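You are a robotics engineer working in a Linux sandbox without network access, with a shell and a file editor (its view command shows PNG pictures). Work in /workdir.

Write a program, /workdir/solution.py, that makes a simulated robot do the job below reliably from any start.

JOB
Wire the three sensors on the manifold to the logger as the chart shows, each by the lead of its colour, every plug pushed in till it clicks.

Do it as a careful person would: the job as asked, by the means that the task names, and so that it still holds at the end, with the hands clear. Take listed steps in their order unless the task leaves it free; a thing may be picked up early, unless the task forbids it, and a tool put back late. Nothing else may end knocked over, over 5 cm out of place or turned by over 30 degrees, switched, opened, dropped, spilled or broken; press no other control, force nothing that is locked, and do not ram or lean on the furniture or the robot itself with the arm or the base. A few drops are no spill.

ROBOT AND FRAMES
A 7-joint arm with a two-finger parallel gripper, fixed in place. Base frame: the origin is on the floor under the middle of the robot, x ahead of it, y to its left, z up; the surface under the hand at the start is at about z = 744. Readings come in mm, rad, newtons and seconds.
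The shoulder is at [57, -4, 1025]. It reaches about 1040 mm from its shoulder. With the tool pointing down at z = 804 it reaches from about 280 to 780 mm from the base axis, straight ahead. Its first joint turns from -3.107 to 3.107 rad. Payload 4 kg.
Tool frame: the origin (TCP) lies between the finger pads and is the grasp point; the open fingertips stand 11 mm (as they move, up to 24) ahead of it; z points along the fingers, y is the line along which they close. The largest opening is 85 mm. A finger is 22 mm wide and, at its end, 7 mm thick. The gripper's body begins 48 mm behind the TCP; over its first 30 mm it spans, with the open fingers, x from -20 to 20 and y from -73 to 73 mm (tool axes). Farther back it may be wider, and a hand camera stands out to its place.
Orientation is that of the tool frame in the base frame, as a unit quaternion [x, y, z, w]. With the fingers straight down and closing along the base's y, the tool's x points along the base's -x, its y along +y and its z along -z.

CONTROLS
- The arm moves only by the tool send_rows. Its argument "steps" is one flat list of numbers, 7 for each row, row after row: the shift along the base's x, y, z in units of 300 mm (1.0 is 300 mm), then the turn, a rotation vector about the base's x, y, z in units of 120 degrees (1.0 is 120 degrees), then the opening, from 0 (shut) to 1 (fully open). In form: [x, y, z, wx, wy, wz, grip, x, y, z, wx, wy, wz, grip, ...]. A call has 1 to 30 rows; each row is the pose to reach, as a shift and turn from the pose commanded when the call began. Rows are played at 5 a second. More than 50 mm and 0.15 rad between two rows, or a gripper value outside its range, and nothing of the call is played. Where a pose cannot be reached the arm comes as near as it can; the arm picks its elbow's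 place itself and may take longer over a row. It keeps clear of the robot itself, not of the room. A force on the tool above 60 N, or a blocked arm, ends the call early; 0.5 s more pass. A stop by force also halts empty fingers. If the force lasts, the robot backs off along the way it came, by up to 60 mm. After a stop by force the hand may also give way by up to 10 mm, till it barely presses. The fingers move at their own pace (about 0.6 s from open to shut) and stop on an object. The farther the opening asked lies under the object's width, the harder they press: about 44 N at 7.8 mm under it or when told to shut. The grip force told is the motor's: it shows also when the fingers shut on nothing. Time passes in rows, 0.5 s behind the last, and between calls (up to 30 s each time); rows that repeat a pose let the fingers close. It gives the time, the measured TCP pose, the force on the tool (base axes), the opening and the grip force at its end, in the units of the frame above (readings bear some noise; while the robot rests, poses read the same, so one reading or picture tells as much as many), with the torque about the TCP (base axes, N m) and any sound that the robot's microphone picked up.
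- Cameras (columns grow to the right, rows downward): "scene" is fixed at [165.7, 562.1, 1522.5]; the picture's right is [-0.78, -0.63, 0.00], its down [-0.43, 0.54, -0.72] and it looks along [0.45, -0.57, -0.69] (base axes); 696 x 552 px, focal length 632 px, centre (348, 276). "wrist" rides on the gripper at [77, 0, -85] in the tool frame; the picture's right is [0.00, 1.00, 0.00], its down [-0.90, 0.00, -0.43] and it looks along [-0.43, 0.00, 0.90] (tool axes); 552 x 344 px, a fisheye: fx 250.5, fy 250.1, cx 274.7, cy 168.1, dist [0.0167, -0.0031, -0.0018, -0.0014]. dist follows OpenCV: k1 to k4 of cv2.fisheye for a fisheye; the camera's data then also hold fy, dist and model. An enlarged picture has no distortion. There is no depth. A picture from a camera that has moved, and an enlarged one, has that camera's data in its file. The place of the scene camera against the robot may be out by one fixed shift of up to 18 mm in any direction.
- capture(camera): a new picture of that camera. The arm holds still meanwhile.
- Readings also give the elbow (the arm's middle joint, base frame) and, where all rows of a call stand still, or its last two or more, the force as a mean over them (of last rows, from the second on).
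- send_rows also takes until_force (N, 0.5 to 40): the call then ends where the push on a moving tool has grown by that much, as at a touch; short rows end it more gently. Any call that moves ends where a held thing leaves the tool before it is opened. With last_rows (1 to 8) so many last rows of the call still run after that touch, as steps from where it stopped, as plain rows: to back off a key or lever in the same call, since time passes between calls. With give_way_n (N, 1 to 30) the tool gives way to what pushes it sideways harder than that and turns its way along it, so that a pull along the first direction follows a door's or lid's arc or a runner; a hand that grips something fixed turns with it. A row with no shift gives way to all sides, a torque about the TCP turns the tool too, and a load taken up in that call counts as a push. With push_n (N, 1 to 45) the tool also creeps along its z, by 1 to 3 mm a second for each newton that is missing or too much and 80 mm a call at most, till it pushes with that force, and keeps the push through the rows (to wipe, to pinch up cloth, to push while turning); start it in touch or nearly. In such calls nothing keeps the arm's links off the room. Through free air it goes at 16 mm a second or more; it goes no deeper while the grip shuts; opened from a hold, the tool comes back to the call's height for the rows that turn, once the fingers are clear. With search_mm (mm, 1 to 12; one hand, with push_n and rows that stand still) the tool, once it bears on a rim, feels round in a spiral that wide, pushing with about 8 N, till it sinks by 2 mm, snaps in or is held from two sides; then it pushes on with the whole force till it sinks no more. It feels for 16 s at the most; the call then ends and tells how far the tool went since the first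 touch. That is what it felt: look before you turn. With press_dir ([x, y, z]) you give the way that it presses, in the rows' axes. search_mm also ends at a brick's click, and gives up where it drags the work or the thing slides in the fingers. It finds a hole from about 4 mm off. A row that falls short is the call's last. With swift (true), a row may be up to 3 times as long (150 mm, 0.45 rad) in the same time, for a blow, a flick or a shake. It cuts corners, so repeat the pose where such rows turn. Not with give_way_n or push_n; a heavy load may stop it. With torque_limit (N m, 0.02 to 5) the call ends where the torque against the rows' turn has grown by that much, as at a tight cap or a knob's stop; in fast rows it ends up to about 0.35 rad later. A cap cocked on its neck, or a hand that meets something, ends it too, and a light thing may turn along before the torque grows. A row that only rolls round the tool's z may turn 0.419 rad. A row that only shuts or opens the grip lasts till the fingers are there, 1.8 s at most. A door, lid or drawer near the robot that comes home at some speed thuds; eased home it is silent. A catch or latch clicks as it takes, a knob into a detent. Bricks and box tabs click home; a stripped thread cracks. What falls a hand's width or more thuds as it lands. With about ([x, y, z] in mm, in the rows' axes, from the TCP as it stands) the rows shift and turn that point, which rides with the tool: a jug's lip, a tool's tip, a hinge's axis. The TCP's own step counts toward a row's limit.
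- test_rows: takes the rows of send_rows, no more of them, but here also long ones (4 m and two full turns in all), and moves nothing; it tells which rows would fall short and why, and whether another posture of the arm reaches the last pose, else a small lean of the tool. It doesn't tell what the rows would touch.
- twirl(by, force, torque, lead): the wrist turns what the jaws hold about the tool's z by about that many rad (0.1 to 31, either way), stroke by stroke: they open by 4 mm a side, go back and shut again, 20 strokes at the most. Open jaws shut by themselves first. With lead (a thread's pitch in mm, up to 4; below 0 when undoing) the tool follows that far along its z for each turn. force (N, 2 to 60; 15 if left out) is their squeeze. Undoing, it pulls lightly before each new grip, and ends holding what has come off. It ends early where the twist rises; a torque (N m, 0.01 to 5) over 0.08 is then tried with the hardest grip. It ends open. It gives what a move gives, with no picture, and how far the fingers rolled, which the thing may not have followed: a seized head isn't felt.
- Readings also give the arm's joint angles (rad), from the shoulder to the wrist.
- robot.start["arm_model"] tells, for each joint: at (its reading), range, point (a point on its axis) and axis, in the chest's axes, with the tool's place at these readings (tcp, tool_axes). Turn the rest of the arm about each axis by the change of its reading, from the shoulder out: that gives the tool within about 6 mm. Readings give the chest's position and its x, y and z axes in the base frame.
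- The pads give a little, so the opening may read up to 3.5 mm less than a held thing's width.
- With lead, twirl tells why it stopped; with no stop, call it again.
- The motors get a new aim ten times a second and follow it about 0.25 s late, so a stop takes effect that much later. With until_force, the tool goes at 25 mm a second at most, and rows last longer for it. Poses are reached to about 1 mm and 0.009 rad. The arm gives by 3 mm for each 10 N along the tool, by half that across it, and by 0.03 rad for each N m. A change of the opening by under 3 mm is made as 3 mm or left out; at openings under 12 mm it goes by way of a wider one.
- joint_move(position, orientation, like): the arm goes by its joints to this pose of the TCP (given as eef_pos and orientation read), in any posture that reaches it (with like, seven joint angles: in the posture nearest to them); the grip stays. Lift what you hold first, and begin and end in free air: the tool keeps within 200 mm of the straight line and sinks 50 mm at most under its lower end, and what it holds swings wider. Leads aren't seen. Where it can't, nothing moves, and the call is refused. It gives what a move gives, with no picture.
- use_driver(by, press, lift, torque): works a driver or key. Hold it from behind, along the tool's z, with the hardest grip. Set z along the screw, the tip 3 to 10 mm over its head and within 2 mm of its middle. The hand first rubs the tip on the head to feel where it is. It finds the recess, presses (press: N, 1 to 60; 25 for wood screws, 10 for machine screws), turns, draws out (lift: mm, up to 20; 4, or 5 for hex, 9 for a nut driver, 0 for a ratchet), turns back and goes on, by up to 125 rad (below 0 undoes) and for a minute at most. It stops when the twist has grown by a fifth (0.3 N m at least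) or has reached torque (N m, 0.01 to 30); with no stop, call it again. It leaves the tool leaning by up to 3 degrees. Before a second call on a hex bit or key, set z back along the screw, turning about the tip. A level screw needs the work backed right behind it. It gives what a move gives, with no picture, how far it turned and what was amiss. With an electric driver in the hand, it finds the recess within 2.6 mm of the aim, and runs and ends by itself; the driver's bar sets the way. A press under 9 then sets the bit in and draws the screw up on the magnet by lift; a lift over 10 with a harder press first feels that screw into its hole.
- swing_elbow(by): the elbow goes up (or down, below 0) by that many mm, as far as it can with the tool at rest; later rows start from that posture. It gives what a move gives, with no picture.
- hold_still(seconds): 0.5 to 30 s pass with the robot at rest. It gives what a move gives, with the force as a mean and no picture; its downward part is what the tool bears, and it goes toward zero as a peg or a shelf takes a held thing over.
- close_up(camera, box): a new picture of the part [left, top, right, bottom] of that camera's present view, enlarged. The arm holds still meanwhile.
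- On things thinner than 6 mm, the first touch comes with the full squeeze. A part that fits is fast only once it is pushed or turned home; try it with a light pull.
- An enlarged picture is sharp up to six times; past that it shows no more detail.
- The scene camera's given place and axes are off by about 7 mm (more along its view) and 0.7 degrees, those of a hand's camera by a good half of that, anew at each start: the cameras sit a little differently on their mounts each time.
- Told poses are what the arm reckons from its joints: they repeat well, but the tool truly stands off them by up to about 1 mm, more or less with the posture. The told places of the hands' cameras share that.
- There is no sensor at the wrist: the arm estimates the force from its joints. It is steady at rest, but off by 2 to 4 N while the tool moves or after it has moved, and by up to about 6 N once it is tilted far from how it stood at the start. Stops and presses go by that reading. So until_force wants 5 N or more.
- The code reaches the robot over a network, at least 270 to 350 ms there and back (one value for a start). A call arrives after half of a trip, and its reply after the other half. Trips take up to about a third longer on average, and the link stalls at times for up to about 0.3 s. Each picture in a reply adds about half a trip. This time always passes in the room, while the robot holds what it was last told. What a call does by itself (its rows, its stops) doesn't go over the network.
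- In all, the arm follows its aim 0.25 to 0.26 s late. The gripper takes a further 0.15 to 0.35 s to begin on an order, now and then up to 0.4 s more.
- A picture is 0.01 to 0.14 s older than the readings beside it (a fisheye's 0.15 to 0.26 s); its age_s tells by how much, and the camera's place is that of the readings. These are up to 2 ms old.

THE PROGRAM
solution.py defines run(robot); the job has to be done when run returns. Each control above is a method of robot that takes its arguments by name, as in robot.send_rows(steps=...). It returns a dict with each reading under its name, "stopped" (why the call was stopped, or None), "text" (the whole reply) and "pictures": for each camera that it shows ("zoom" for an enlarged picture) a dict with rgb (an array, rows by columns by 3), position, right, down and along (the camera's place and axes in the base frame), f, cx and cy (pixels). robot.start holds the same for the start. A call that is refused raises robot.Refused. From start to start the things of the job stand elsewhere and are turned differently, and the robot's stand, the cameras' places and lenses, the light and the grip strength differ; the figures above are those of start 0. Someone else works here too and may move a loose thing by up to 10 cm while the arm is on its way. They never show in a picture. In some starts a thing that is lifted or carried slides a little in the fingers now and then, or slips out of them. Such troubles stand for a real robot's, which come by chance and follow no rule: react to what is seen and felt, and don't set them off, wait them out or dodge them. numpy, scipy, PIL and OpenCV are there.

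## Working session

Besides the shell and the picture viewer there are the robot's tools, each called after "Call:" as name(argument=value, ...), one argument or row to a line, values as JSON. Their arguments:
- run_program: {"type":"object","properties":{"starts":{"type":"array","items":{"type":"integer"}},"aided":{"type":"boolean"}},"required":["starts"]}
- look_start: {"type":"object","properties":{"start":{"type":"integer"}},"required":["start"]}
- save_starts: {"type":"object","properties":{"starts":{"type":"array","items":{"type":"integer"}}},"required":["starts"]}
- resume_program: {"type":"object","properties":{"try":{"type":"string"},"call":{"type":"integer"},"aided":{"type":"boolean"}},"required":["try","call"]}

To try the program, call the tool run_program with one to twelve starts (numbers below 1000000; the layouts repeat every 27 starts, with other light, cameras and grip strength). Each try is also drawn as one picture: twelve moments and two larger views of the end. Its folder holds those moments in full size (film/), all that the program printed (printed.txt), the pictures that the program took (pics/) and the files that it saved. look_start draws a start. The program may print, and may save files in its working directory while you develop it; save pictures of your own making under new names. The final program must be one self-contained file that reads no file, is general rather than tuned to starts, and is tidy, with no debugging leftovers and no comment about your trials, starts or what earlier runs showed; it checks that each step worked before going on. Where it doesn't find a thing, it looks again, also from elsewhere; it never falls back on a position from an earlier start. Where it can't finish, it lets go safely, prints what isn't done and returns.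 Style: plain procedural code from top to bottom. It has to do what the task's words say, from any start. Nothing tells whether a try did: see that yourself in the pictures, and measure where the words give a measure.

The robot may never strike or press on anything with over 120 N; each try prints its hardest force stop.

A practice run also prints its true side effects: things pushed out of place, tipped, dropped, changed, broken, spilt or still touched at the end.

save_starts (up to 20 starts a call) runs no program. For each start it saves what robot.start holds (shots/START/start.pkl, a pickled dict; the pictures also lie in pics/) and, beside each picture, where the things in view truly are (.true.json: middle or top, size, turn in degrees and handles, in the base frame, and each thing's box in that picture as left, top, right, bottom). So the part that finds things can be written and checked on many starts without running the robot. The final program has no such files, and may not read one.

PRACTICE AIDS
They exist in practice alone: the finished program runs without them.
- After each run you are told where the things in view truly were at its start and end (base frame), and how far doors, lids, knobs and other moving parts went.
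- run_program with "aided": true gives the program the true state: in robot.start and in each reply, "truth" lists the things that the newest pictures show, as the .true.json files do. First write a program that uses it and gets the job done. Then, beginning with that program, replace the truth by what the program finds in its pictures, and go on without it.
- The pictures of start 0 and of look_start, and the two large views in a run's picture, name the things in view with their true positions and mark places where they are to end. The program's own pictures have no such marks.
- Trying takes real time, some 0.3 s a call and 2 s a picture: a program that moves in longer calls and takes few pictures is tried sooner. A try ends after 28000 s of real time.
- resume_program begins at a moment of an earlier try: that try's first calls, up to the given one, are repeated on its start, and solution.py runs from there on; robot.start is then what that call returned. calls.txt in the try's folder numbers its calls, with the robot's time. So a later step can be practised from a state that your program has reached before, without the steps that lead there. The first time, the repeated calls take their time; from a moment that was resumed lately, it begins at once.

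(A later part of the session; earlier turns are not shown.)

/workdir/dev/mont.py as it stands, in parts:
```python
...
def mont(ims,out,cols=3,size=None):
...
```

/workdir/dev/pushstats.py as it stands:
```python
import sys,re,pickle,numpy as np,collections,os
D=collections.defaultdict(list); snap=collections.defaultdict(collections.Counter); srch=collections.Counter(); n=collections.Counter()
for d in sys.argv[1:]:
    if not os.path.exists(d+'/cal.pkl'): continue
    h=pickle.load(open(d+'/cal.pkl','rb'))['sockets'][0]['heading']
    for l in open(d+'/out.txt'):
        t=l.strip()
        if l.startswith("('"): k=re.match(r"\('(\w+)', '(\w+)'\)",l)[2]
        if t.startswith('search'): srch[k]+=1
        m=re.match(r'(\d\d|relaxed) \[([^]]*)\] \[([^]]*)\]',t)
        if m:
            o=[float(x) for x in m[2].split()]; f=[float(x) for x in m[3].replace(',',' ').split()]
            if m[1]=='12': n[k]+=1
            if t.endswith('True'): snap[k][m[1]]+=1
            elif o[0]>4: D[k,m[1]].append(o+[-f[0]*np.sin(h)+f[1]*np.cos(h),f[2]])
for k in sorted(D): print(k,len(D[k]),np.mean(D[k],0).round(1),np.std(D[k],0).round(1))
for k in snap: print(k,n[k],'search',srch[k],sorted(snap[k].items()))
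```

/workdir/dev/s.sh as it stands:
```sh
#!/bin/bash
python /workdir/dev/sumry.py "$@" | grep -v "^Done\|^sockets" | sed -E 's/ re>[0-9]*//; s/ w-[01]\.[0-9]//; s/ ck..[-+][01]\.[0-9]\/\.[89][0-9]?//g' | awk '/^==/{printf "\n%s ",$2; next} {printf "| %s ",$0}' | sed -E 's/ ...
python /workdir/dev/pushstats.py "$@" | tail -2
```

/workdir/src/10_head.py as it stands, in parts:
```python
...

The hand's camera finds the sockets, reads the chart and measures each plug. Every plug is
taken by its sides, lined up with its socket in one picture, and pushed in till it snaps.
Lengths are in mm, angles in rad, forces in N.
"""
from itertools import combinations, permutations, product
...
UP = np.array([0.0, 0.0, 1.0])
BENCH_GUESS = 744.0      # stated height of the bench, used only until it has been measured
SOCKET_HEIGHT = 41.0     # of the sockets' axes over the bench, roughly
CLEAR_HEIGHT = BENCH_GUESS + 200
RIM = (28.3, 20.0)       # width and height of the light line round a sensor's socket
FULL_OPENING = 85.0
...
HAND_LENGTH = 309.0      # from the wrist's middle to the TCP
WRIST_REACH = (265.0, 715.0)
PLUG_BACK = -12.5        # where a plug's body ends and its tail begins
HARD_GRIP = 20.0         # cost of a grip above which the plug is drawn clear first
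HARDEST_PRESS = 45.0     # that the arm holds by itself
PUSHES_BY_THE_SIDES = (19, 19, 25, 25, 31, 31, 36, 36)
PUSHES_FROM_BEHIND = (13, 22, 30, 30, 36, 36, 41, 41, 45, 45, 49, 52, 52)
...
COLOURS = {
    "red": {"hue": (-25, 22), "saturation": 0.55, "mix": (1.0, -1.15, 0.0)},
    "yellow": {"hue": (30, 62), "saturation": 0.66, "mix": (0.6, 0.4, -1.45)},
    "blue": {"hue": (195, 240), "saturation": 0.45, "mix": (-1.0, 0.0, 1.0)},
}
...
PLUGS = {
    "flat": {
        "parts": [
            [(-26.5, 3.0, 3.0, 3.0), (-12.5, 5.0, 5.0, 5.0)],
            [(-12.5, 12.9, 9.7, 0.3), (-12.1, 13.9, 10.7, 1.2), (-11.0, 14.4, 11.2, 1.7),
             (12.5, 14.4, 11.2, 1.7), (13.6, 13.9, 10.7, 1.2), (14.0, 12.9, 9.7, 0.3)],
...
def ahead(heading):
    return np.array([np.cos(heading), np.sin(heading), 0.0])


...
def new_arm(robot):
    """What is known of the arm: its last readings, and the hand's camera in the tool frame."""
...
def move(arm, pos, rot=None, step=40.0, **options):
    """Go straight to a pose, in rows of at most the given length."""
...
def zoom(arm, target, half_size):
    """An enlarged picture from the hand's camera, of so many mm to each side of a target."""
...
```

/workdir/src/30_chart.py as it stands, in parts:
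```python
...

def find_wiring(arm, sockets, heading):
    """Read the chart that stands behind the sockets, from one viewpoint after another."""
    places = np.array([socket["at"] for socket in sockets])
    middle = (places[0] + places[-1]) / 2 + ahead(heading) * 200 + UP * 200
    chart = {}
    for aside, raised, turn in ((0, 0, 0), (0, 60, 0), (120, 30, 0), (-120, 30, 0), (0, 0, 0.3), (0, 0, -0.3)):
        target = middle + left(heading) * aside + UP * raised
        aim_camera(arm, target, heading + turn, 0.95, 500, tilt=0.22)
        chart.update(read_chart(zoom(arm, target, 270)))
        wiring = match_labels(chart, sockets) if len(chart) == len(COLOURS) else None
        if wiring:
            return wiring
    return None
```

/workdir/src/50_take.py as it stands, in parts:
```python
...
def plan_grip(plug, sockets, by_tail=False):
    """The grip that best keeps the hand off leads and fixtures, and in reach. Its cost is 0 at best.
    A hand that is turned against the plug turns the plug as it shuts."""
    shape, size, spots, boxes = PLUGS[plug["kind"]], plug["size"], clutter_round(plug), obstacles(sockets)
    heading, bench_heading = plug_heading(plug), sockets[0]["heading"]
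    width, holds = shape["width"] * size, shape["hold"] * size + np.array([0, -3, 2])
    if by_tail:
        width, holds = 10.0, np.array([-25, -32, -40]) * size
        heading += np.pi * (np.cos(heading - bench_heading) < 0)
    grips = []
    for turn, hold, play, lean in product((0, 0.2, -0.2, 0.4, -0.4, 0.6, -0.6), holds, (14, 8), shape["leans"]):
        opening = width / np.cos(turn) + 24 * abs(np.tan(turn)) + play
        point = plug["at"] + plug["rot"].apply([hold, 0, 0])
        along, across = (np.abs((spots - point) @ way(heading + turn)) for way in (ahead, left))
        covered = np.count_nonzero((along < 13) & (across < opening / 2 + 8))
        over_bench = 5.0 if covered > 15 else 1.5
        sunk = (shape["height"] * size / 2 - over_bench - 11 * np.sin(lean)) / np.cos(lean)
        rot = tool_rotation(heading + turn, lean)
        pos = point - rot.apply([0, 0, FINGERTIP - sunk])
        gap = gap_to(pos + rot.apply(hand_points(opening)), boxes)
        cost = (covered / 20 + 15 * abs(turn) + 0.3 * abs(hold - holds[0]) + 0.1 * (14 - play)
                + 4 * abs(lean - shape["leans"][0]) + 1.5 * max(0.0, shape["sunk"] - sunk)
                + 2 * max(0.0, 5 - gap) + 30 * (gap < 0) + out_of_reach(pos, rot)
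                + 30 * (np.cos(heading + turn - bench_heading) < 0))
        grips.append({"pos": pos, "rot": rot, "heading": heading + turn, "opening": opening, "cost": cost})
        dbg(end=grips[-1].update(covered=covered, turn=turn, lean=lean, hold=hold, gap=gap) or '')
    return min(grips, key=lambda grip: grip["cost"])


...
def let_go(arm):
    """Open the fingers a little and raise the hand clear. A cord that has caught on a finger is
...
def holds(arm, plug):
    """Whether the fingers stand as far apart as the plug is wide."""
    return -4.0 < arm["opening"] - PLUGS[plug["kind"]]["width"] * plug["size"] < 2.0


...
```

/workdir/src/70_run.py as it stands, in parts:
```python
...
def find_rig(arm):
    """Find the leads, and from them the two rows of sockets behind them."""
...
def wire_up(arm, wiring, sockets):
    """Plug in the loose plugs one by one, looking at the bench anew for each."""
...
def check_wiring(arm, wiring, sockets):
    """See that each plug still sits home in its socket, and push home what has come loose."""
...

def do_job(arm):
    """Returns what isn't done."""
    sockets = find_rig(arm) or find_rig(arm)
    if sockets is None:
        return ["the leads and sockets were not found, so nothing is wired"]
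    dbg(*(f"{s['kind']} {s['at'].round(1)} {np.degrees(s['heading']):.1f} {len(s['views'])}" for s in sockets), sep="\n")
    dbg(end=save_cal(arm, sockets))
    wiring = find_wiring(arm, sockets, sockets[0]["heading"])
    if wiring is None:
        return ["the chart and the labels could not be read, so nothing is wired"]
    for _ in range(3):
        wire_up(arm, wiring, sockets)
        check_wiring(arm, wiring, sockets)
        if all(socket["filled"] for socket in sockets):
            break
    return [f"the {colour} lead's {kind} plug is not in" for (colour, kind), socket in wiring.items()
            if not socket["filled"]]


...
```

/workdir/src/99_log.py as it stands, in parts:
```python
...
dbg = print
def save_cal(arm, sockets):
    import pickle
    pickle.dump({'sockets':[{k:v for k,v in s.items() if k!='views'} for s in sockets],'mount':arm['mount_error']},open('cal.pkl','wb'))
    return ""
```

```bash
cd /workdir && python - <<'EOF'
import re
def sub(path, old, new):
    s = open(path).read()
    assert s.count(old) == 1, (path, old, s.count(old))
    open(path, 'w').write(s.replace(old, new))

sub('src/10_head.py', '''The hand's camera finds the sockets, reads the chart and measures each plug. Every plug is
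taken by its sides, lined up with its socket in one picture, and pushed in till it snaps.
Lengths are in mm, angles in rad, forces in N.
''', '''Each lead has a flat plug for its sensor and a round plug for the logger. The hand's camera
measures the six sockets, reads the chart and the sockets' labels, and measures each plug on the
bench and again in the fingers. Every plug is taken by its sides, felt into its socket and pushed
till it is heard to snap. At the end the camera checks that all six sit home.

Lengths are in mm, angles in rad, forces in N.
''')
sub('src/10_head.py', '''CLEAR_HEIGHT = BENCH_GUESS + 200
''', '''CLEAR_HEIGHT = BENCH_GUESS + 200    # of a hand that is clear of leads and fixtures
''')
sub('src/10_head.py', '''WRIST_REACH = (265.0, 715.0)
''', '''WRIST_REACH = (265.0, 715.0)    # from the shoulder, least and most
''')
sub('src/10_head.py', '''PUSHES_BY_THE_SIDES = (19''', '''
# Forces tried in turn till a plug snaps. Held by its sides, it slides under a harder push.
PUSHES_BY_THE_SIDES = (19''')
sub('src/50_take.py', '''    width, holds = shape["width"] * size,''', '''    width, stations = shape["width"] * size,''')
sub('src/50_take.py', '''width, holds = 10.0, np.array([-25, -32, -40]) * size''', '''width, stations = 10.0, np.array([-29, -34, -40]) * size''')
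sub('src/50_take.py', '''0.6, -0.6), holds, (14, 8)''', '''0.6, -0.6), stations, (14, 8)''')
sub('src/50_take.py', '''abs(hold - holds[0])''', '''abs(hold - stations[0])''')

s = open('src/70_run.py').read()
i = s.index('def do_job(arm):')
s = s[:i] + '''def plan_wiring(arm):
    """The sockets, and the socket of each plug. Both are empty if they can't be made out."""
    for _ in range(2):
        sockets = find_rig(arm)
        if sockets is None:
            print("The leads and sockets were not found.")
            continue
        dbg(*(f"{s['kind']} {s['at'].round(1)} {np.degrees(s['heading']):.1f} {len(s['views'])}" for s in sockets), sep="\\n")
        dbg(end=save_cal(arm, sockets))
        wiring = find_wiring(arm, sockets)
        if wiring is not None:
            return sockets, wiring
        print("The chart and the sockets' labels could not be read.")
    return [], {}


def run(robot):
    arm, wiring = new_arm(robot), {}
    try:
        sockets, wiring = plan_wiring(arm)
        for _ in range(3):
            if all(socket["filled"] for socket in sockets):
                break
            wire_up(arm, wiring, sockets)
            check_wiring(arm, wiring, sockets)
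    except robot.Refused as refusal:
        print(f"The work was broken off, as a call was refused: {refusal}")
        if arm["grip"] == 0:
            move(arm, arm["pos"] - UP * 60, step=5, until_force=7)
    let_go(arm)
    undone = [f"the {colour} lead's {kind} plug is not in" for colour, kind in product(COLOURS, PLUGS)
              if not (wiring and wiring[colour, kind]["filled"])]
    print("Not done: " + "; ".join(undone) if undone else "Done: all six plugs sit home as the chart shows.")
'''
open('src/70_run.py', 'w').write(s)
sub('src/30_chart.py', '''def find_wiring(arm, sockets, heading):
    """Read the chart that stands behind the sockets, from one viewpoint after another."""
    places = np.array([socket["at"] for socket in sockets])
    middle = (places[0] + places[-1]) / 2 + ahead(heading) * 200 + UP * 200
''', '''def find_wiring(arm, sockets):
    """Read the chart that stands behind the sockets, from one viewpoint after another."""
    heading = sockets[0]["heading"]
    middle = (sockets[0]["at"] + sockets[-1]["at"]) / 2 + ahead(heading) * 200 + UP * 200
''')
EOF
cat > final.sh <<'EOF'
#!/bin/bash
cd /workdir && ./mk.sh && sed -i '/^ *dbg(/d' solution.py && python - <<'PY'
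s = open('solution.py').read().rstrip("\n") + "\n"
open('solution.py', 'w').write(s)
import ast; ast.parse(s)
print(len(s.split("\n")), "lines; longest", max(map(len, s.split("\n"))), "dbg" in s)
PY
python -m pyflakes solution.py 2>&1 | head; python -m pycodestyle --max-line-length=120 solution.py 2>&1 | head
EOF
chmod +x final.sh; ./final.sh; ./mk.sh 99_log.py; cat dev/sumry.py | head -50
```

```text
1197 lines; longest 118 False
python3.13: No module named pyflakes
python3.13: No module named pycodestyle
import sys,re
for d in sys.argv[1:]:
    print('==',d)
    line=''
    for l in open(d+'/out.txt'):
        l=l.rstrip(); t=l.strip()
        if l.startswith("('"):
            if line: print(line)
            m=re.match(r"\('(\w+)', '(\w+)'\)",l); line=f"{m[1][0]}{m[2][0]}:"
        elif t.startswith('grip'):
            g=eval(t[5:]); 
            if g.get('cost',0)>1.5: line+=f" [c{g['cost']:.0f} cov{g['covered']:.0f} t{g['turn']} gap{g['gap']:.0f}]"
        elif t.startswith(('above','both','held','sight')):
            f=float(t.split()[-1]); v=[float(x) for x in re.search(r'\[([^]]*)\]',t)[1].split()]
            if f<0.6 or (not t.startswith('both') and max(map(abs,v))>3): line+=f" <{re.sub(' +',' ',t)}>"
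        elif t.startswith('down'):
            v=float(re.search(r'\[([^]]*)\]',t)[1].split()[2])
            if abs(v)>1.2: line+=f" down{v}"
        elif t.startswith('shut'):
            a,b=map(float,t.split()[1:3]); line+=f" w{a-b:+.1f}"
        elif t.startswith(('socket ','near','touch')): pass
        elif t.startswith('room'):
            if float(t.split()[1])<3: line+=' '+t
        elif t.startswith(('drag','slid')): line+=' '+re.sub(' +',' ',t)
        elif t.startswith('missing'): line+=' miss'+''.join(a[0]+b[0] for a,b in eval(t[8:]))
        elif t.startswith('check'):
            m=re.match(r"check \('(\w+)', '(\w+)'\) \[ *(\S+)",t); line+=f" ck{m[1][0]}{m[2][0]}{float(m[3]):+.1f}/{t.split()[-1][1:]}"
        elif re.match(r'(\d\d|search|relaxed) \[',t):
            v=re.search(r'\[([^]]*)\]',t)[1].split(); line+=f" {t.split()[0][:2]}>{float(v[0]):.0f}"+('*' if t.endswith('True') else '')
        elif t.startswith('!!'):
            if not re.search('stops so far|it sank|tool went|out of reach', t): line+=' !'+re.sub(r'stopped in row \d+: ','',t[3:])[:32]
        elif l.startswith(('{','round [','flat [')): pass
        else:
            if line: print(line); line=''
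            print(t[-130:])
    if line: print(line)
```

Call:
run_program(
  starts=[301,302,303,304,305,306,307,308,315,316,317,319],
)

```text
start 301: the program ran to its end; ended at 576 s after 329 calls; force stops 0; side effects: none; picture: runs/028_start301/film.png
truly, at the start (base frame, mm): red calibration lead middle [302.0, 321.0, 732.0]; red sensor plug middle [436.0, 566.0, 745.0], turned -106.0 degrees; red logger plug middle [396.0, 7.0, 742.0], turned -113.0 degrees; yellow calibration lead middle [365.0, 273.0, 736.0]; yellow sensor plug middle [383.0, 472.0, 745.0], turned -109.0 degrees; yellow logger plug middle [534.0, 108.0, 742.0], turned -79.0 degrees; blue calibration lead middle [411.0, 257.0, 737.0]; blue sensor plug middle [459.0, 353.0, 745.0], turned -95.0 degrees; blue logger plug middle [512.0, 201.0, 742.0], turned -55.0 degrees
truly, at the end (base frame, mm): red calibration lead middle [392.0, 327.0, 744.0]; red sensor plug middle [492.0, 603.0, 776.0], turned -77.0 degrees; red logger plug middle [603.0, 144.0, 774.0], turned -77.0 degrees; yellow calibration lead middle [484.0, 254.0, 746.0]; yellow sensor plug middle [518.0, 494.0, 776.0], turned -77.0 degrees; yellow logger plug middle [618.0, 75.0, 775.0], turned -76.0 degrees; blue calibration lead middle [483.0, 281.0, 758.0]; blue sensor plug middle [543.0, 384.0, 776.0], turned -77.0 degrees; blue logger plug middle [587.0, 212.0, 774.0], turned -77.0 degrees
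Done: all six plugs sit home as the chart shows.

start 302: the program ran to its end; ended at 489 s after 268 calls; force stops 0; side effects: none; picture: runs/028_start302/film.png
truly, at the start (base frame, mm): red calibration lead middle [337.0, 284.0, 746.0]; red sensor plug middle [404.0, 547.0, 755.0], turned -136.0 degrees; red logger plug middle [408.0, -56.0, 753.0], turned -133.0 degrees; yellow calibration lead middle [405.0, 225.0, 746.0]; yellow sensor plug middle [457.0, 451.0, 755.0], turned -65.0 degrees; yellow logger plug middle [558.0, 80.0, 753.0], turned -69.0 degrees; blue calibration lead middle [453.0, 238.0, 747.0]; blue sensor plug middle [491.0, 342.0, 755.0], turned -79.0 degrees; blue logger plug middle [553.0, 144.0, 753.0], turned -86.0 degrees
truly, at the end (base frame, mm): red calibration lead middle [415.0, 241.0, 753.0]; red sensor plug middle [559.0, 515.0, 785.0], turned -87.0 degrees; red logger plug middle [584.0, 47.0, 785.0], turned -88.0 degrees; yellow calibration lead middle [489.0, 186.0, 757.0]; yellow sensor plug middle [566.0, 406.0, 784.0], turned -86.0 degrees; yellow logger plug middle [588.0, -25.0, 785.0], turned -87.0 degrees; blue calibration lead middle [504.0, 213.0, 767.0]; blue sensor plug middle [572.0, 298.0, 785.0], turned -87.0 degrees; blue logger plug middle [580.0, 119.0, 785.0], turned -87.0 degrees
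Done: all six plugs sit home as the chart shows.

start 303: the program ran to its end; ended at 535 s after 283 calls; force stops 0; side effects: none; picture: runs/028_start303/film.png
truly, at the start (base frame, mm): red calibration lead middle [337.0, 230.0, 675.0]; red sensor plug middle [416.0, 509.0, 745.0], turned -94.0 degrees; red logger plug middle [463.0, -26.0, 743.0], turned -89.0 degrees; yellow calibration lead middle [478.0, 265.0, 736.0]; yellow sensor plug middle [519.0, 518.0, 744.0], turned -56.0 degrees; yellow logger plug middle [609.0, 135.0, 742.0], turned -43.0 degrees; blue calibration lead middle [476.0, 257.0, 736.0]; blue sensor plug middle [549.0, 368.0, 744.0], turned -85.0 degrees; blue logger plug middle [551.0, 175.0, 742.0], turned -66.0 degrees
truly, at the end (base frame, mm): red calibration lead middle [441.0, 274.0, 743.0]; red sensor plug middle [598.0, 539.0, 774.0], turned -87.0 degrees; red logger plug middle [619.0, 71.0, 775.0], turned -87.0 degrees; yellow calibration lead middle [519.0, 205.0, 746.0]; yellow sensor plug middle [603.0, 431.0, 774.0], turned -87.0 degrees; yellow logger plug middle [623.0, -2.0, 775.0], turned -87.0 degrees; blue calibration lead middle [530.0, 232.0, 755.0]; blue sensor plug middle [609.0, 322.0, 773.0], turned -87.0 degrees; blue logger plug middle [616.0, 144.0, 775.0], turned -87.0 degrees
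Done: all six plugs sit home as the chart shows.

start 304: the program ran to its end; ended at 563 s after 282 calls; force stops 0; side effects: none; picture: runs/028_start304/film.png
truly, at the start (base frame, mm): red calibration lead middle [377.0, 87.0, 654.0]; red sensor plug middle [418.0, 371.0, 755.0], turned -54.0 degrees; red logger plug middle [476.0, -199.0, 752.0], turned -139.0 degrees; yellow calibration lead middle [499.0, 184.0, 748.0]; yellow sensor plug middle [641.0, 355.0, 754.0], turned -98.0 degrees; yellow logger plug middle [547.0, -16.0, 752.0], turned -111.0 degrees; blue calibration lead middle [543.0, 184.0, 746.0]; blue sensor plug middle [619.0, 219.0, 754.0], turned -143.0 degrees; blue logger plug middle [609.0, 68.0, 752.0], turned -115.0 degrees
truly, at the end (base frame, mm): red calibration lead middle [513.0, 183.0, 753.0]; red sensor plug middle [648.0, 447.0, 783.0], turned -86.0 degrees; red logger plug middle [680.0, -20.0, 784.0], turned -86.0 degrees; yellow calibration lead middle [589.0, 113.0, 755.0]; yellow sensor plug middle [656.0, 339.0, 783.0], turned -86.0 degrees; yellow logger plug middle [685.0, -91.0, 783.0], turned -85.0 degrees; blue calibration lead middle [587.0, 133.0, 768.0]; blue sensor plug middle [663.0, 232.0, 783.0], turned -86.0 degrees; blue logger plug middle [674.0, 51.0, 784.0], turned -86.0 degrees
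Done: all six plugs sit home as the chart shows.

start 305: the program ran to its end; ended at 518 s after 284 calls; force stops 0; side effects: none; picture: runs/028_start305/film.png
truly, at the start (base frame, mm): red calibration lead middle [431.0, 257.0, 746.0]; red sensor plug middle [587.0, 486.0, 756.0], turned -140.0 degrees; red logger plug middle [452.0, -113.0, 753.0], turned -149.0 degrees; yellow calibration lead middle [461.0, 154.0, 746.0]; yellow sensor plug middle [558.0, 389.0, 756.0], turned -77.0 degrees; yellow logger plug middle [568.0, -35.0, 753.0], turned -75.0 degrees; blue calibration lead middle [505.0, 121.0, 747.0]; blue sensor plug middle [516.0, 228.0, 756.0], turned -75.0 degrees; blue logger plug middle [612.0, 112.0, 753.0], turned -20.0 degrees
truly, at the end (base frame, mm): red calibration lead middle [463.0, 218.0, 755.0]; red sensor plug middle [615.0, 490.0, 786.0], turned -90.0 degrees; red logger plug middle [612.0, 17.0, 787.0], turned -90.0 degrees; yellow calibration lead middle [515.0, 160.0, 757.0]; yellow sensor plug middle [615.0, 378.0, 786.0], turned -90.0 degrees; yellow logger plug middle [613.0, -55.0, 786.0], turned -90.0 degrees; blue calibration lead middle [531.0, 181.0, 764.0]; blue sensor plug middle [614.0, 265.0, 786.0], turned -90.0 degrees; blue logger plug middle [614.0, 90.0, 786.0], turned -90.0 degrees
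Done: all six plugs sit home as the chart shows.

start 306: the program ran to its end; ended at 478 s after 255 calls; force stops 0; side effects: none; picture: runs/028_start306/film.png
truly, at the start (base frame, mm): red calibration lead middle [374.0, 292.0, 742.0]; red sensor plug middle [427.0, 641.0, 750.0], turned -53.0 degrees; red logger plug middle [520.0, -1.0, 747.0], turned -71.0 degrees; yellow calibration lead middle [345.0, 301.0, 741.0]; yellow sensor plug middle [441.0, 488.0, 750.0], turned -74.0 degrees; yellow logger plug middle [497.0, 140.0, 747.0], turned -86.0 degrees; blue calibration lead middle [409.0, 292.0, 741.0]; blue sensor plug middle [459.0, 384.0, 750.0], turned -97.0 degrees; blue logger plug middle [519.0, 217.0, 747.0], turned -79.0 degrees
truly, at the end (base frame, mm): red calibration lead middle [391.0, 345.0, 749.0]; red sensor plug middle [519.0, 598.0, 781.0], turned -85.0 degrees; red logger plug middle [558.0, 127.0, 780.0], turned -85.0 degrees; yellow calibration lead middle [457.0, 265.0, 752.0]; yellow sensor plug middle [528.0, 486.0, 780.0], turned -85.0 degrees; yellow logger plug middle [564.0, 57.0, 780.0], turned -86.0 degrees; blue calibration lead middle [461.0, 279.0, 763.0]; blue sensor plug middle [537.0, 374.0, 781.0], turned -86.0 degrees; blue logger plug middle [553.0, 198.0, 779.0], turned -85.0 degrees
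Done: all six plugs sit home as the chart shows.

start 307: the program ran to its end; ended at 497 s after 274 calls; force stops 0; side effects: none; picture: runs/028_start307/film.png
truly, at the start (base frame, mm): red calibration lead middle [336.0, 301.0, 738.0]; red sensor plug middle [400.0, 604.0, 745.0], turned -77.0 degrees; red logger plug middle [521.0, 60.0, 743.0], turned -58.0 degrees; yellow calibration lead middle [338.0, 295.0, 737.0]; yellow sensor plug middle [436.0, 501.0, 745.0], turned -78.0 degrees; yellow logger plug middle [456.0, 108.0, 743.0], turned -77.0 degrees; blue calibration lead middle [432.0, 249.0, 737.0]; blue sensor plug middle [484.0, 367.0, 745.0], turned -73.0 degrees; blue logger plug middle [521.0, 204.0, 743.0], turned -44.0 degrees
truly, at the end (base frame, mm): red calibration lead middle [438.0, 330.0, 745.0]; red sensor plug middle [499.0, 630.0, 774.0], turned -80.0 degrees; red logger plug middle [572.0, 169.0, 775.0], turned -80.0 degrees; yellow calibration lead middle [461.0, 304.0, 747.0]; yellow sensor plug middle [516.0, 525.0, 774.0], turned -80.0 degrees; yellow logger plug middle [583.0, 98.0, 775.0], turned -81.0 degrees; blue calibration lead middle [465.0, 319.0, 758.0]; blue sensor plug middle [534.0, 420.0, 774.0], turned -81.0 degrees; blue logger plug middle [560.0, 240.0, 775.0], turned -81.0 degrees
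Done: all six plugs sit home as the chart shows.

start 308: the program ran to its end; ended at 484 s after 252 calls; force stops 0; side effects: none; picture: runs/028_start308/film.png
truly, at the start (base frame, mm): red calibration lead middle [376.0, 127.0, 697.0]; red sensor plug middle [583.0, 335.0, 751.0], turned -94.0 degrees; red logger plug middle [401.0, -166.0, 748.0], turned -128.0 degrees; yellow calibration lead middle [484.0, 99.0, 742.0]; yellow sensor plug middle [615.0, 275.0, 751.0], turned -114.0 degrees; yellow logger plug middle [532.0, -133.0, 749.0], turned -112.0 degrees; blue calibration lead middle [536.0, 87.0, 743.0]; blue sensor plug middle [630.0, 82.0, 751.0], turned -155.0 degrees; blue logger plug middle [574.0, -18.0, 749.0], turned -126.0 degrees
truly, at the end (base frame, mm): red calibration lead middle [490.0, 129.0, 750.0]; red sensor plug middle [703.0, 336.0, 780.0], turned -103.0 degrees; red logger plug middle [597.0, -120.0, 781.0], turned -103.0 degrees; yellow calibration lead middle [543.0, 36.0, 753.0]; yellow sensor plug middle [679.0, 230.0, 780.0], turned -102.0 degrees; yellow logger plug middle [581.0, -191.0, 781.0], turned -103.0 degrees; blue calibration lead middle [553.0, 49.0, 762.0]; blue sensor plug middle [655.0, 125.0, 780.0], turned -103.0 degrees; blue logger plug middle [613.0, -50.0, 781.0], turned -103.0 degrees
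Done: all six plugs sit home as the chart shows.

start 315: the program ran to its end; ended at 649 s after 358 calls; force stops 1, the hardest at 60 N; side effects: none; picture: runs/028_start315/film.png
truly, at the start (base frame, mm): red calibration lead middle [463.0, 79.0, 757.0]; red sensor plug middle [621.0, 346.0, 759.0], turned -96.0 degrees; red logger plug middle [506.0, -181.0, 756.0], turned -102.0 degrees; yellow calibration lead middle [357.0, 69.0, 751.0]; yellow sensor plug middle [444.0, 280.0, 759.0], turned -82.0 degrees; yellow logger plug middle [483.0, -108.0, 756.0], turned -82.0 degrees; blue calibration lead middle [367.0, -33.0, 750.0]; blue sensor plug middle [474.0, 45.0, 759.0], turned -108.0 degrees; blue logger plug middle [402.0, -163.0, 756.0], turned -113.0 degrees
truly, at the end (base frame, mm): red calibration lead middle [479.0, 82.0, 762.0]; red sensor plug middle [638.0, 330.0, 789.0], turned -100.0 degrees; red logger plug middle [554.0, -134.0, 788.0], turned -101.0 degrees; yellow calibration lead middle [497.0, 24.0, 766.0]; yellow sensor plug middle [617.0, 220.0, 789.0], turned -100.0 degrees; yellow logger plug middle [541.0, -204.0, 788.0], turned -101.0 degrees; blue calibration lead middle [501.0, 45.0, 765.0]; blue sensor plug middle [597.0, 111.0, 789.0], turned -102.0 degrees; blue logger plug middle [566.0, -64.0, 788.0], turned -100.0 degrees
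Done: all six plugs sit home as the chart shows.

start 316: the program ran to its end; ended at 545 s after 311 calls; force stops 0; side effects: none; picture: runs/028_start316/film.png
truly, at the start (base frame, mm): red calibration lead middle [371.0, 312.0, 752.0]; red sensor plug middle [423.0, 633.0, 761.0], turned -64.0 degrees; red logger plug middle [555.0, 66.0, 759.0], turned -73.0 degrees; yellow calibration lead middle [405.0, 270.0, 752.0]; yellow sensor plug middle [478.0, 464.0, 761.0], turned -83.0 degrees; yellow logger plug middle [530.0, 152.0, 759.0], turned -45.0 degrees; blue calibration lead middle [454.0, 303.0, 753.0]; blue sensor plug middle [519.0, 355.0, 761.0], turned -132.0 degrees; blue logger plug middle [545.0, 206.0, 759.0], turned -98.0 degrees
truly, at the end (base frame, mm): red calibration lead middle [434.0, 303.0, 760.0]; red sensor plug middle [510.0, 584.0, 790.0], turned -76.0 degrees; red logger plug middle [627.0, 128.0, 792.0], turned -76.0 degrees; yellow calibration lead middle [507.0, 247.0, 763.0]; yellow sensor plug middle [538.0, 477.0, 791.0], turned -75.0 degrees; yellow logger plug middle [646.0, 58.0, 791.0], turned -76.0 degrees; blue calibration lead middle [507.0, 262.0, 773.0]; blue sensor plug middle [566.0, 370.0, 791.0], turned -76.0 degrees; blue logger plug middle [609.0, 198.0, 791.0], turned -75.0 degrees
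Done: all six plugs sit home as the chart shows.

start 317: the program ran to its end; ended at 609 s after 336 calls; force stops 0; side effects: none; picture: runs/028_start317/film.png
truly, at the start (base frame, mm): red calibration lead middle [368.0, 350.0, 746.0]; red sensor plug middle [444.0, 647.0, 753.0], turned -79.0 degrees; red logger plug middle [554.0, 71.0, 751.0], turned -101.0 degrees; yellow calibration lead middle [305.0, 339.0, 745.0]; yellow sensor plug middle [367.0, 527.0, 754.0], turned -58.0 degrees; yellow logger plug middle [486.0, 231.0, 751.0], turned -70.0 degrees; blue calibration lead middle [430.0, 193.0, 745.0]; blue sensor plug middle [454.0, 305.0, 753.0], turned -55.0 degrees; blue logger plug middle [554.0, 142.0, 751.0], turned -64.0 degrees
truly, at the end (base frame, mm): red calibration lead middle [385.0, 374.0, 756.0]; red sensor plug middle [455.0, 661.0, 784.0], turned -76.0 degrees; red logger plug middle [570.0, 202.0, 784.0], turned -76.0 degrees; yellow calibration lead middle [452.0, 324.0, 766.0]; yellow sensor plug middle [483.0, 552.0, 784.0], turned -76.0 degrees; yellow logger plug middle [588.0, 131.0, 785.0], turned -76.0 degrees; blue calibration lead middle [453.0, 349.0, 762.0]; blue sensor plug middle [510.0, 442.0, 784.0], turned -76.0 degrees; blue logger plug middle [552.0, 274.0, 785.0], turned -76.0 degrees
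Done: all six plugs sit home as the chart shows.

start 319: the program ran to its end; ended at 505 s after 277 calls; force stops 0; side effects: none; picture: runs/028_start319/film.png
truly, at the start (base frame, mm): red calibration lead middle [377.0, 161.0, 752.0]; red sensor plug middle [554.0, 442.0, 761.0], turned -81.0 degrees; red logger plug middle [444.0, -140.0, 759.0], turned -81.0 degrees; yellow calibration lead middle [388.0, 158.0, 752.0]; yellow sensor plug middle [489.0, 367.0, 761.0], turned -84.0 degrees; yellow logger plug middle [475.0, 6.0, 759.0], turned -54.0 degrees; blue calibration lead middle [423.0, 195.0, 753.0]; blue sensor plug middle [477.0, 317.0, 761.0], turned -66.0 degrees; blue logger plug middle [520.0, 135.0, 759.0], turned -63.0 degrees
truly, at the end (base frame, mm): red calibration lead middle [437.0, 244.0, 759.0]; red sensor plug middle [598.0, 484.0, 790.0], turned -92.0 degrees; red logger plug middle [575.0, 18.0, 792.0], turned -92.0 degrees; yellow calibration lead middle [495.0, 167.0, 763.0]; yellow sensor plug middle [594.0, 377.0, 790.0], turned -92.0 degrees; yellow logger plug middle [572.0, -56.0, 792.0], turned -92.0 degrees; blue calibration lead middle [501.0, 186.0, 775.0]; blue sensor plug middle [589.0, 271.0, 790.0], turned -93.0 degrees; blue logger plug middle [578.0, 91.0, 792.0], turned -92.0 degrees
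Done: all six plugs sit home as the chart shows.
```

```bash
cd /workdir && dev/s.sh runs/028_*
```

```text
runs/028_start301 |  missrr missrr missrr missrr ...| yr: slid [ 3.1 -0.2 -5.9] [ 0. -9. -0.1] 0.69 <sight [ 3.1 -0.2 -5.9] [ 0. -9. -0.1] 0.69> 12>4 !321.9 the held thing left the to se>14 19>20 19>20 25>20 25>20 31>20 31>20 36>20 36>20 ckyr-0.2/.34 missyr missyr missyr | yr: <above [0] 0.31> ckyr-3.6/.73 13>7 22>7 30>7 30>7 36>7 36>7 41>7 41>7 45>7 45>8 49>8 52>8 52>8 ..
runs/028_start302 .| yr: drag aside .....
runs/028_start303 | bf: 12>2 se>6 19>6 19>6 25>7 25>8 31>8 31>11* | yr: drag aside [c7 cov0 t-0.4 gap6] .| yf: 12>6 19>8 19>8 25>8 25>9 31>12* .| rf: 12>8 19>10 19>10 25>10 25>10 31>14* .
runs/028_start304 ....| rf: 12>3 se>8 19>8 19>8 25>8 25>8 31>13* | rr: 12>2 se>4 19>4 19>4 25>4 25>4 31>4 31>4 36>5 36>6 ckrr-3.8/.96 13>6 22>6 30>6 30>6 36>6 36>6 41>7 41>7 45>7 45>8 49>9 52>10 52>10 re>14 
runs/028_start305 .| br: [c16 cov0 t-0.6 gap3] <held [-5.6 -0. -0.1] [0. 0.1 4.2] 1.041 0.66> slid [-0. -0.1 -4.9] [-0.3 27.9 -1.8] 0.73 <sight [-0. -0.1 -4.9] [-0.3 27.9 -1.8] 0.73> ckbr+1.4/.14 .| yf: 12>6 19>7 19>7 25>7 25>8 31>12* .| rf: [c3 cov0 t0.2 gap14] 12>2 se>7 19>7 19>7 25>8 25>8 31>13* .
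runs/028_start306 ..| yf: 12>6 19>8 19>8 25>8 25>9 31>13* .| rf: 12>2 se>7 19>7 19>7 25>7 25>7 31>12* .
runs/028_start307 ..| yf: 12>6 19>9 19>9 25>9 25>9 31>14* | rr: drag aside ...ckrf-2.4/.95 
runs/028_start308 ....| rf: 12>1 se>5 19>5 19>6 25>6 25>6 31>6 31>11* .
runs/028_start315 | bf: [c2 cov37 t0.0 gap111] !83.8 the force on the tool passe ckbf-1.4/.03 | bf: [c2 cov39 t0.0 gap109] ckbf-3.4/.12 .| yr: drag aside | br: [c10 cov122 t0.0 gap85] down3.3 <held [-3.1 -0.3 0. ] [-0. 0.5 -0.2] 1.046 0.62> !246.6 the held thing left the to ckbr+4.6/.09 | br: [c6 cov73 t0.0 gap110] <held [ 2.1 -0.5 0. ] [-0. -0.9 0.8] 1.054 0.59> 12>2 se>8 19>14* .| rr: drag aside ..| rr: [c18 cov0 t0.6 gap2] drag 7.6 [-83. 15. -0.] [ 30. 168. 0.] 0.92 .
runs/028_start316 .| yr: drag aside <both [527.6 149. 756.1] [44. -3.6 2.3] 1.027 0.51> | br: <both [550.2 179.3 757.1] [15.3 -0.2 -1.1] 1.016 0.31> ckbr-1.9/.02 | br: <both [550. 179. 757.3] [15.5 -1.1 -1.3] 1.016 0.57> 12>4 se>4 19>5 19>5 25>9* .| rr: drag aside | yr: <both [570. 116.2 757.1] [14. 0. -0.9] 1.018 0.36> ckyr+2.4/.15 | yr: <both [570.1 116.1 757. ] [14.5 -1.6 -1.1] 1.021 0.53> w+0.1 12>8 19>12* .| rr: <both [585.9 -21.6 759.1] [-19.2 0.4 0.5] 1.016 0.58> slid [ 3.3 -0. -5.7] [-0. -6.9 0.2] 0.67 <sight [ 3.3 -0. -5.7] [-0. -6.9 0.2] 0.67> 12>1 se>6 19>7 19>8 25>9 25>12* ckrf-2.1/.95 
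runs/028_start317 .| yr: drag aside | br: down12.4 ckbr+1.9/.04 | br: down13.5 ckbr+1.3/.08 | br: down10.8 ckbr+4.2/.07 | br: down14.2 ckbr+1.3/.04 | br: drag 8.8 [-0. -0. -0.] [-10. 60. 0.] 0.76 .....
runs/028_start319 ..| yf: slid [ 0.2 -0.4 -1.3] [ 0. -4.7 0.1] 0.97 12>5 19>8 19>8 25>12* ..| rr: !403.8 the held thing left the to ckrr+1.7/.06 | rr: 12>4 se>4 19>5 19>5 25>6 25>6 31>11* 
flat 36 search 7 [('19', 13), ('25', 13), ('31', 10)]
round 36 search 29 [('19', 20), ('25', 13), ('31', 1)]
```

```bash
cd /workdir && awk '/^\(.yellow., .round/{f=1} /^\(.red/{f=0} f' runs/028_start301/out.txt | cut -c1-150; tail -8 runs/028_start301/out.txt; grep -n "heard" runs/028_start301/log.txt | sed -E 's/q \[.*el [0-9]+//' | cut -c1-220
```

```text
('yellow', 'round') [535. 106. 744.] [ 0. -0. -0.] 0
  above [0] 1.0
  both [534.9 106.4 744.2] [17.1 -1.2  0.4] 1.007 0.92
  grip {'heading': 0.3, 'opening': 32.13, 'cost': 0.0, 'covered': 0.0, 'turn': 0.0, 'lean': 0.25, 'hold': -4.03, 'gap': 47.98}
  down [ 0.3 -0.2  0.4]
  shut 17.7 18.1
  held [-0.6 -0.2 -0. ] [ 0.  -0.9  0.2] 1.002 0.63
  slid [ 3.1 -0.2 -5.9] [ 0.  -9.  -0.1] 0.69
  sight [ 3.1 -0.2 -5.9] [ 0.  -9.  -0.1] 0.69
  room 10.3 0.08
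  near [-4.6 -0.2  0.9]
  touch [ 3.  -0.1  0.1]
  12 [ 3.9  0.2 -0.6] [-11.3  -4.8   4.5] False
  !! 321.9 the tool went since the first touch: [8.9, -0.1, 4.3]
  !! 321.9 stopped in row 6: the held thing left the tool; the commanded pose is now the measured one
  search [13.5  0.3  4.7]
  19 [19.5 -0.1  4.3] [-17.2  -3.7   4.1] False
  19 [19.6 -0.8  4. ] [-19.1  -4.3   4.9] False
  25 [19.6 -1.   4. ] [-23.8  -5.9   4.6] False
  25 [19.5 -1.   3.9] [-24.4  -5.3   2.9] False
  31 [19.5 -1.2  3.8] [-30.7  -8.2   3.8] False
  31 [19.5 -1.1  3.8] [-28.3  -6.7   1.8] False
  36 [19.6 -1.2  3.8] [-34.3  -7.5   2.6] False
  36 [19.5 -1.2  3.9] [-34.9  -8.3   1.7] False
  relaxed [19.6 -2.4  9.2] [-1.4 -1.7 -0.5] [-2.  -1.2 -0.7] False
  check ('yellow', 'round') [-0.2 -0.3  0.2] 0.34
  missing [('yellow', 'round')]
  missing [('yellow', 'round')]
  missing [('yellow', 'round')]
('yellow', 'round') [628.  70. 744.] [ 0. -0. -0.] 1
  above [0] 0.31
  check ('yellow', 'round') [-3.6 -0.4 -0.1] 0.73
  grip {'opening': 28.0}
  down [ 0.4 -0.2 -0. ]
  13 [ 6.7  0.  -1.3] [-12.5  -2.5   4.2] False
  22 [ 6.7  0.2 -0.8] [-21.   -6.4   6.4] False
  30 [ 6.8  0.3 -1.4] [-27.7  -7.7   7.3] False
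  30 [ 6.8  0.2 -0.5] [-28.6  -7.3   3.5] False
  36 [ 6.9  0.2 -0.8] [-34.1  -9.4   4.4] False
  36 [ 7.   0.5 -0.5] [-34.7  -8.6   2.1] False
  41 [ 7.2  0.4 -0.2] [-39.1  -8.9   1.6] False
  41 [ 7.3  0.8 -0.2] [-40.3  -9.6   2.5] False
  45 [ 7.4  0.3 -0.2] [-43.   -9.8   5.1] False
  45 [ 7.8  0.6 -0.2] [-43.3  -9.5   4.6] False
  49 [7.8 0.7 0.1] [-44.4  -9.8   4.3] False
  52 [8.2 0.2 0. ] [-45.2  -9.5   3.7] False
  52 [8.2 0.2 0.1] [-46.   -9.2   5. ] False
  relaxed [15.6  1.5  8.9] [-1.2  0.8 -4.6] [-0.5 -0.9 -2.1] +
  relaxed [12.   0.6 -0.6] [-1.6  0.6 -5.3] [-2.  -0.8 -1. ] +
  check ('yellow', 'round') [ 0.6 -0.  -0.3] 0.86
  check ('red', 'round') [-0.1 -0.1  0.1] 0.96
  check ('blue', 'round') [-0.2 -0.1  0.2] 0.96
  check ('blue', 'flat') [-0.2  0.1  0.1] 0.94
  check ('yellow', 'flat') [-0.5 -0.2  0.3] 0.94
  check ('red', 'flat') [-0.7  0.3  0.3] 0.94
Done: all six plugs sit home as the chart shows.
42:send_rows 129.0 {'push_n': 25} [533.5, 382.2, 792.4] F [-24.1, -7.8, 4.0] op 31.3  ['heard: snap']
68:send_rows 201.3 {'push_n': 25} [578.6, 210.4, 794.3] F [-26.0, -2.0, 4.7] op 17.2  ['heard: snap']
93:send_rows 262.6 {'push_n': 25} [508.6, 491.6, 791.4] F [-19.2, -8.7, 3.7] op 31.3  ['heard: snap']
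156:send_rows 416.8 {'push_n': 33.88732402279355} [583.2, 67.6, 791.1] F [-33.0, -5.9, -0.2] op 7.7  ['heard: snap']
184:send_rows 490.6 {'push_n': 25} [482.4, 600.9, 792.1] F [-22.4, -9.3, 2.5] op 31.3  ['heard: snap']
207:send_rows 552.4 {'push_n': 19} [595.2, 142.0, 793.0] F [-17.9, -5.0, 3.2] op 17.7  ['heard: snap']
```

```bash
cd /workdir && f() { sed -n "$2p" runs/$1/log.txt | sed -E 's/sw .*el [0-9]+//; s/send_rows //' | cut -c1-190; }; f 028_start301 151,161; echo; awk '/^\(.red., .round/{f=1} f' runs/028_start304/out.txt | cut -c1-150 | sed -n '9,42p'; grep -n "heard" runs/028_start304/log.txt | tail -1 | cut -c1-10
```

```text
409.2 {'push_n': 45} [575.6, 64.9, 784.3] F [-43.0, -9.8, 5.1] op 7.7 q [-0.6, 1.1, -0.9, 2.3, -0.5, -0.9, -2.1]  []
411.2 {'push_n': 45} [576.0, 64.9, 784.6] F [-43.3, -9.5, 4.6] op 7.7 q [-0.6, 1.1, -0.9, 2.3, -0.5, -0.9, -2.1]  []
412.4 {} [576.0, 64.9, 784.6] F [-44.4, -9.8, 4.3] op 7.7 q [-0.6, 1.1, -0.9, 2.3, -0.5, -0.9, -2.1]  []
413.6 {} [576.4, 64.9, 784.5] F [-45.2, -9.5, 3.7] op 7.7 q [-0.6, 1.1, -0.9, 2.3, -0.5, -0.9, -2.1]  []
414.8 {} [576.4, 64.8, 784.4] F [-46.0, -9.2, 5.0] op 7.7 q [-0.6, 1.1, -0.9, 2.3, -0.5, -0.9, -2.1]  []
416.8 {'push_n': 33.88732402279355} [583.2, 67.6, 791.1] F [-33.0, -5.9, -0.2] op 7.7 q [-0.6, 1.1, -0.9, 2.3, -0.4, -1.0, -2.1]  ['heard: snap']
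418.8 {'push_n': 20.88732402279355} [583.4, 67.6, 791.3] F [-20.1, -3.1, -3.6] op 7.7 q [-0.6, 1.1, -0.9, 2.3, -0.4, -0.9, -2.1]  []
420.8 {'push_n': 7.88732402279355} [583.4, 67.7, 792.3] F [-8.7, -1.1, -5.5] op 7.7 q [-0.6, 1.1, -0.9, 2.3, -0.5, -0.9, -2.1]  []
422.8 {'push_n': 1.0} [583.3, 67.2, 792.5] F [-1.2, 0.8, -4.6] op 7.7 q [-0.6, 1.1, -0.9, 2.3, -0.5, -0.9, -2.1]  []
424.6 {} [583.1, 67.2, 792.6] F [1.6, 0.0, -0.6] op 24.0 q [-0.6, 1.1, -0.9, 2.3, -0.5, -0.9, -2.1]  []
431.2 {'until_force': 9} [585.5, 67.2, 935.9] F [2.0, -0.1, -0.2] op 24.0 q [-0.7, 0.6, -1.0, 2.2, -0.8, -0.5, -2.0]  []

  room 5.5 0.24
  near [-4.8 -0.2 -0.8]
  touch [-2.2 -0.   0.4]
  12 [ 2.4 -0.1  0. ] [-10.6   0.2   2.8] False
  !! 457.9 the tool went since the first touch: [1.1, -0.5, -1.1]
  search [ 3.5 -0.2 -1.1]
  19 [ 3.5 -0.3 -1.3] [-18.5   1.1   6.5] False
  19 [ 3.7 -0.2 -1.3] [-19.9  -0.7   4.2] False
  25 [ 4.1 -0.3 -1.3] [-25.2  -0.9   4.5] False
  25 [ 4.2 -0.1 -1.3] [-25.9  -1.6   3.5] False
  31 [ 4.3 -0.1 -1. ] [-29.9  -1.8   3.3] False
  31 [ 4.5  0.  -0.9] [-31.3  -2.5   2.3] False
  36 [ 5.1 -0.1 -1.4] [-34.6  -1.6   1.9] False
  36 [ 6.3 -0.3 -1.5] [-34.9  -1.1   1.3] False
  relaxed [ 6.4 -0.2 -1.1] [ -2.5  -1.1 -10.3] [-1.8 -1.1 -0.7] False
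  check ('red', 'round') [-3.8  0.4  0. ] 0.96
  grip {'opening': 28.0}
  down [ 0.3  0.5 -0.1]
  13 [ 6.3  0.5 -1.2] [-13.7  -0.7   3.2] False
  22 [ 6.2  0.5 -1.3] [-22.   -2.4   2. ] False
  30 [ 6.3  0.5 -1.1] [-30.2  -3.    3.8] False
  30 [ 6.4  0.8 -0.8] [-29.8  -2.8   2.6] False
  36 [ 6.4  0.9 -0.9] [-35.1  -3.2   4.4] False
  36 [ 6.5  0.5 -0.8] [-35.8  -3.    2.8] False
  41 [ 6.6  0.8 -0.8] [-41.3  -4.5   4.7] False
  41 [ 6.6  0.4 -0.6] [-41.2  -3.5   2.7] False
  45 [ 7.1  0.3 -0.7] [-45.3  -4.4   1.9] False
  45 [8.  0.3 0. ] [-43.6  -3.2   1.5] False
  49 [8.7 0.3 0.4] [-45.1  -3.3   2.3] False
  52 [9.7 0.5 0.4] [-44.7  -2.    1.2] False
  52 [9.7 0.2 0.3] [-47.3  -3.    1. ] False
  relaxed [13.8 -0.6  5.4] [-1.5  2.1 -7.5] [-0.5 -0.7 -2.1] +
  check ('yellow', 'round') [-0.  -0.3  0.1] 0.96
  check ('red', 'round') [0.5 0.1 0.1] 0.97
182:send_r
```

```bash
cd /workdir && f() { sed -n "$2p" runs/$1/log.txt | sed -E 's/sw .*el [0-9]+//; s/send_rows //; s/q \[[^]]*\]//' | cut -c1-150; }; f 028_start304 152,185; ls runs/028_start304/pics | grep png | tail -14; cat dev/mont.py
```

```text
468.3 {'push_n': 31} [666.7, -19.8, 801.4] F [-29.9, -1.8, 3.3] op 18.0   []
470.4 {'push_n': 31} [666.7, -19.7, 801.3] F [-31.3, -2.5, 2.3] op 18.0   []
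472.4 {'push_n': 36} [667.5, -20.0, 801.1] F [-34.6, -1.6, 1.9] op 18.0   []
474.5 {'push_n': 36} [668.5, -19.7, 800.7] F [-34.9, -1.1, 1.3] op 18.0   []
476.7 {'push_n': 21.88649591955076} [668.5, -19.9, 800.6] F [-21.8, -2.0, -3.0] op 18.0   []
478.7 {'push_n': 8.886495919550761} [668.4, -19.9, 800.5] F [-8.5, -1.3, -5.5] op 18.0   []
480.9 {'push_n': 1.0} [668.4, -19.8, 800.7] F [-2.5, -1.1, -10.3] op 18.0   []
483.3 {} [668.8, -19.6, 801.3] F [1.0, 0.7, -1.4] op 34.4   []
490.0 {'until_force': 9} [668.9, -18.9, 945.2] F [0.8, 1.1, -1.8] op 34.4   []
491.5 {} [696.7, -18.6, 974.6] F [0.2, 1.6, -1.4] op 34.4   []
494.5 {} [634.0, -22.0, 882.3] F [1.6, 1.6, -2.8] op 34.4   []
496.4 {} [634.7, -22.1, 831.6] F [1.1, 1.0, -3.3] op 28.4   []
499.0 {'until_force': 7} [634.4, -21.6, 791.9] F [1.0, 0.6, -1.0] op 28.4   []
500.5 {} [634.4, -21.5, 792.0] F [0.5, 0.8, -1.0] op 8.5   []
swing_elbow 501.9 {} [634.4, -21.9, 791.8] F [0.2, 1.4, -1.4] op 8.5   []
swing_elbow 503.3 {} [634.4, -21.9, 791.8] F [0.1, 1.3, -1.4] op 8.5   []
swing_elbow 504.9 {} [634.3, -22.0, 791.7] F [-0.3, 1.3, -1.7] op 8.5   []
506.9 {'push_n': 13} [634.2, -21.6, 791.2] F [-13.7, -0.7, 3.2] op 8.5   []
509.0 {'push_n': 22} [634.2, -21.4, 791.4] F [-22.0, -2.4, 2.0] op 8.5   []
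511.1 {'push_n': 30} [634.2, -21.4, 791.3] F [-30.2, -3.0, 3.8] op 8.5   []
513.2 {'push_n': 30} [634.3, -21.4, 791.3] F [-29.8, -2.8, 2.6] op 8.5   []
515.3 {'push_n': 36} [634.3, -21.4, 791.4] F [-35.1, -3.2, 4.4] op 8.5   []
517.5 {'push_n': 36} [634.4, -21.2, 791.4] F [-35.8, -3.0, 2.8] op 8.5   []
519.6 {'push_n': 41} [634.5, -21.4, 791.4] F [-41.3, -4.5, 4.7] op 8.5   []
521.6 {'push_n': 41} [634.5, -21.2, 791.4] F [-41.2, -3.5, 2.7] op 8.5   []
523.8 {'push_n': 45} [635.0, -21.8, 791.6] F [-45.3, -4.4, 1.9] op 8.5   []
525.8 {'push_n': 45} [635.9, -21.4, 792.0] F [-43.6, -3.2, 1.5] op 8.5   []
527.1 {} [636.6, -21.4, 792.4] F [-45.1, -3.3, 2.3] op 8.8   []
528.3 {} [637.6, -21.6, 792.6] F [-44.7, -2.0, 1.2] op 8.8   []
529.7 {} [637.7, -21.4, 792.8] F [-47.3, -3.0, 1.0] op 8.8   []
531.8 {'push_n': 34.392577896088355} [641.8, -22.0, 795.9] F [-35.2, -2.4, 0.0] op 8.8   ['heard: snap']
533.9 {'push_n': 21.392577896088355} [641.9, -22.0, 796.1] F [-20.9, -1.0, -1.3] op 8.8   []
536.0 {'push_n': 8.392577896088355} [641.9, -22.0, 796.3] F [-7.3, -0.2, -6.3] op 8.8   []
538.1 {'push_n': 1.0} [641.7, -22.0, 796.9] F [-1.5, 2.1, -7.5] op 8.8   []
246_zoom.png
247_zoom.png
248_zoom.png
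250_zoom.png
252_zoom.png
257_zoom.png
262_zoom.png
285_zoom.png
316_zoom.png
318_zoom.png
320_zoom.png
322_zoom.png
324_zoom.png
326_zoom.png
import sys, cv2, numpy as np
def mont(ims,out,cols=3,size=None):
    if size: ims=[cv2.resize(i,None,fx=size/max(i.shape[:2]),fy=size/max(i.shape[:2]),interpolation=cv2.INTER_AREA if size<max(i.shape[:2]) else cv2.INTER_CUBIC) for i in ims]
    h=max(i.shape[0] for i in ims); w=max(i.shape[1] for i in ims)
    rows=(len(ims)+cols-1)//cols
    m=np.zeros((rows*h,cols*w,3),np.uint8)
    for k,i in enumerate(ims):
        if i.ndim==2: i=np.dstack([i]*3)
        m[k//cols*h:k//cols*h+i.shape[0],k%cols*w:k%cols*w+i.shape[1]]=i
    cv2.imwrite(out,m)
if __name__=='__main__':
    mont([cv2.imread(f) for f in sys.argv[3:]],sys.argv[1],int(sys.argv[2]))
```

```bash
cd /workdir && grep -n " 470.4 \| 500.5 \| 457.9 " runs/028_start304/calls.txt; python - <<'EOF'
import sys; sys.path.insert(0,'dev')
from mont import mont
import cv2, glob
d='runs/028_start304/pics/'
fs=sorted(glob.glob(d+'*zoom.png'))
print([f[-12:-9] for f in fs[:20]])
mont([cv2.imread(d+f'{k}_zoom.png') for k in ('015','252','262','285')],'dev/m0.png',2,480)
EOF
```

```text
228:228 457.9 s send_rows
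234:234 470.4 s send_rows
247:247 500.5 s send_rows
['005', '006', '008', '010', '011', '014', '015', '016', '018', '019', '020', '023', '024', '025', '028', '029', '030', '032', '033', '034']
```

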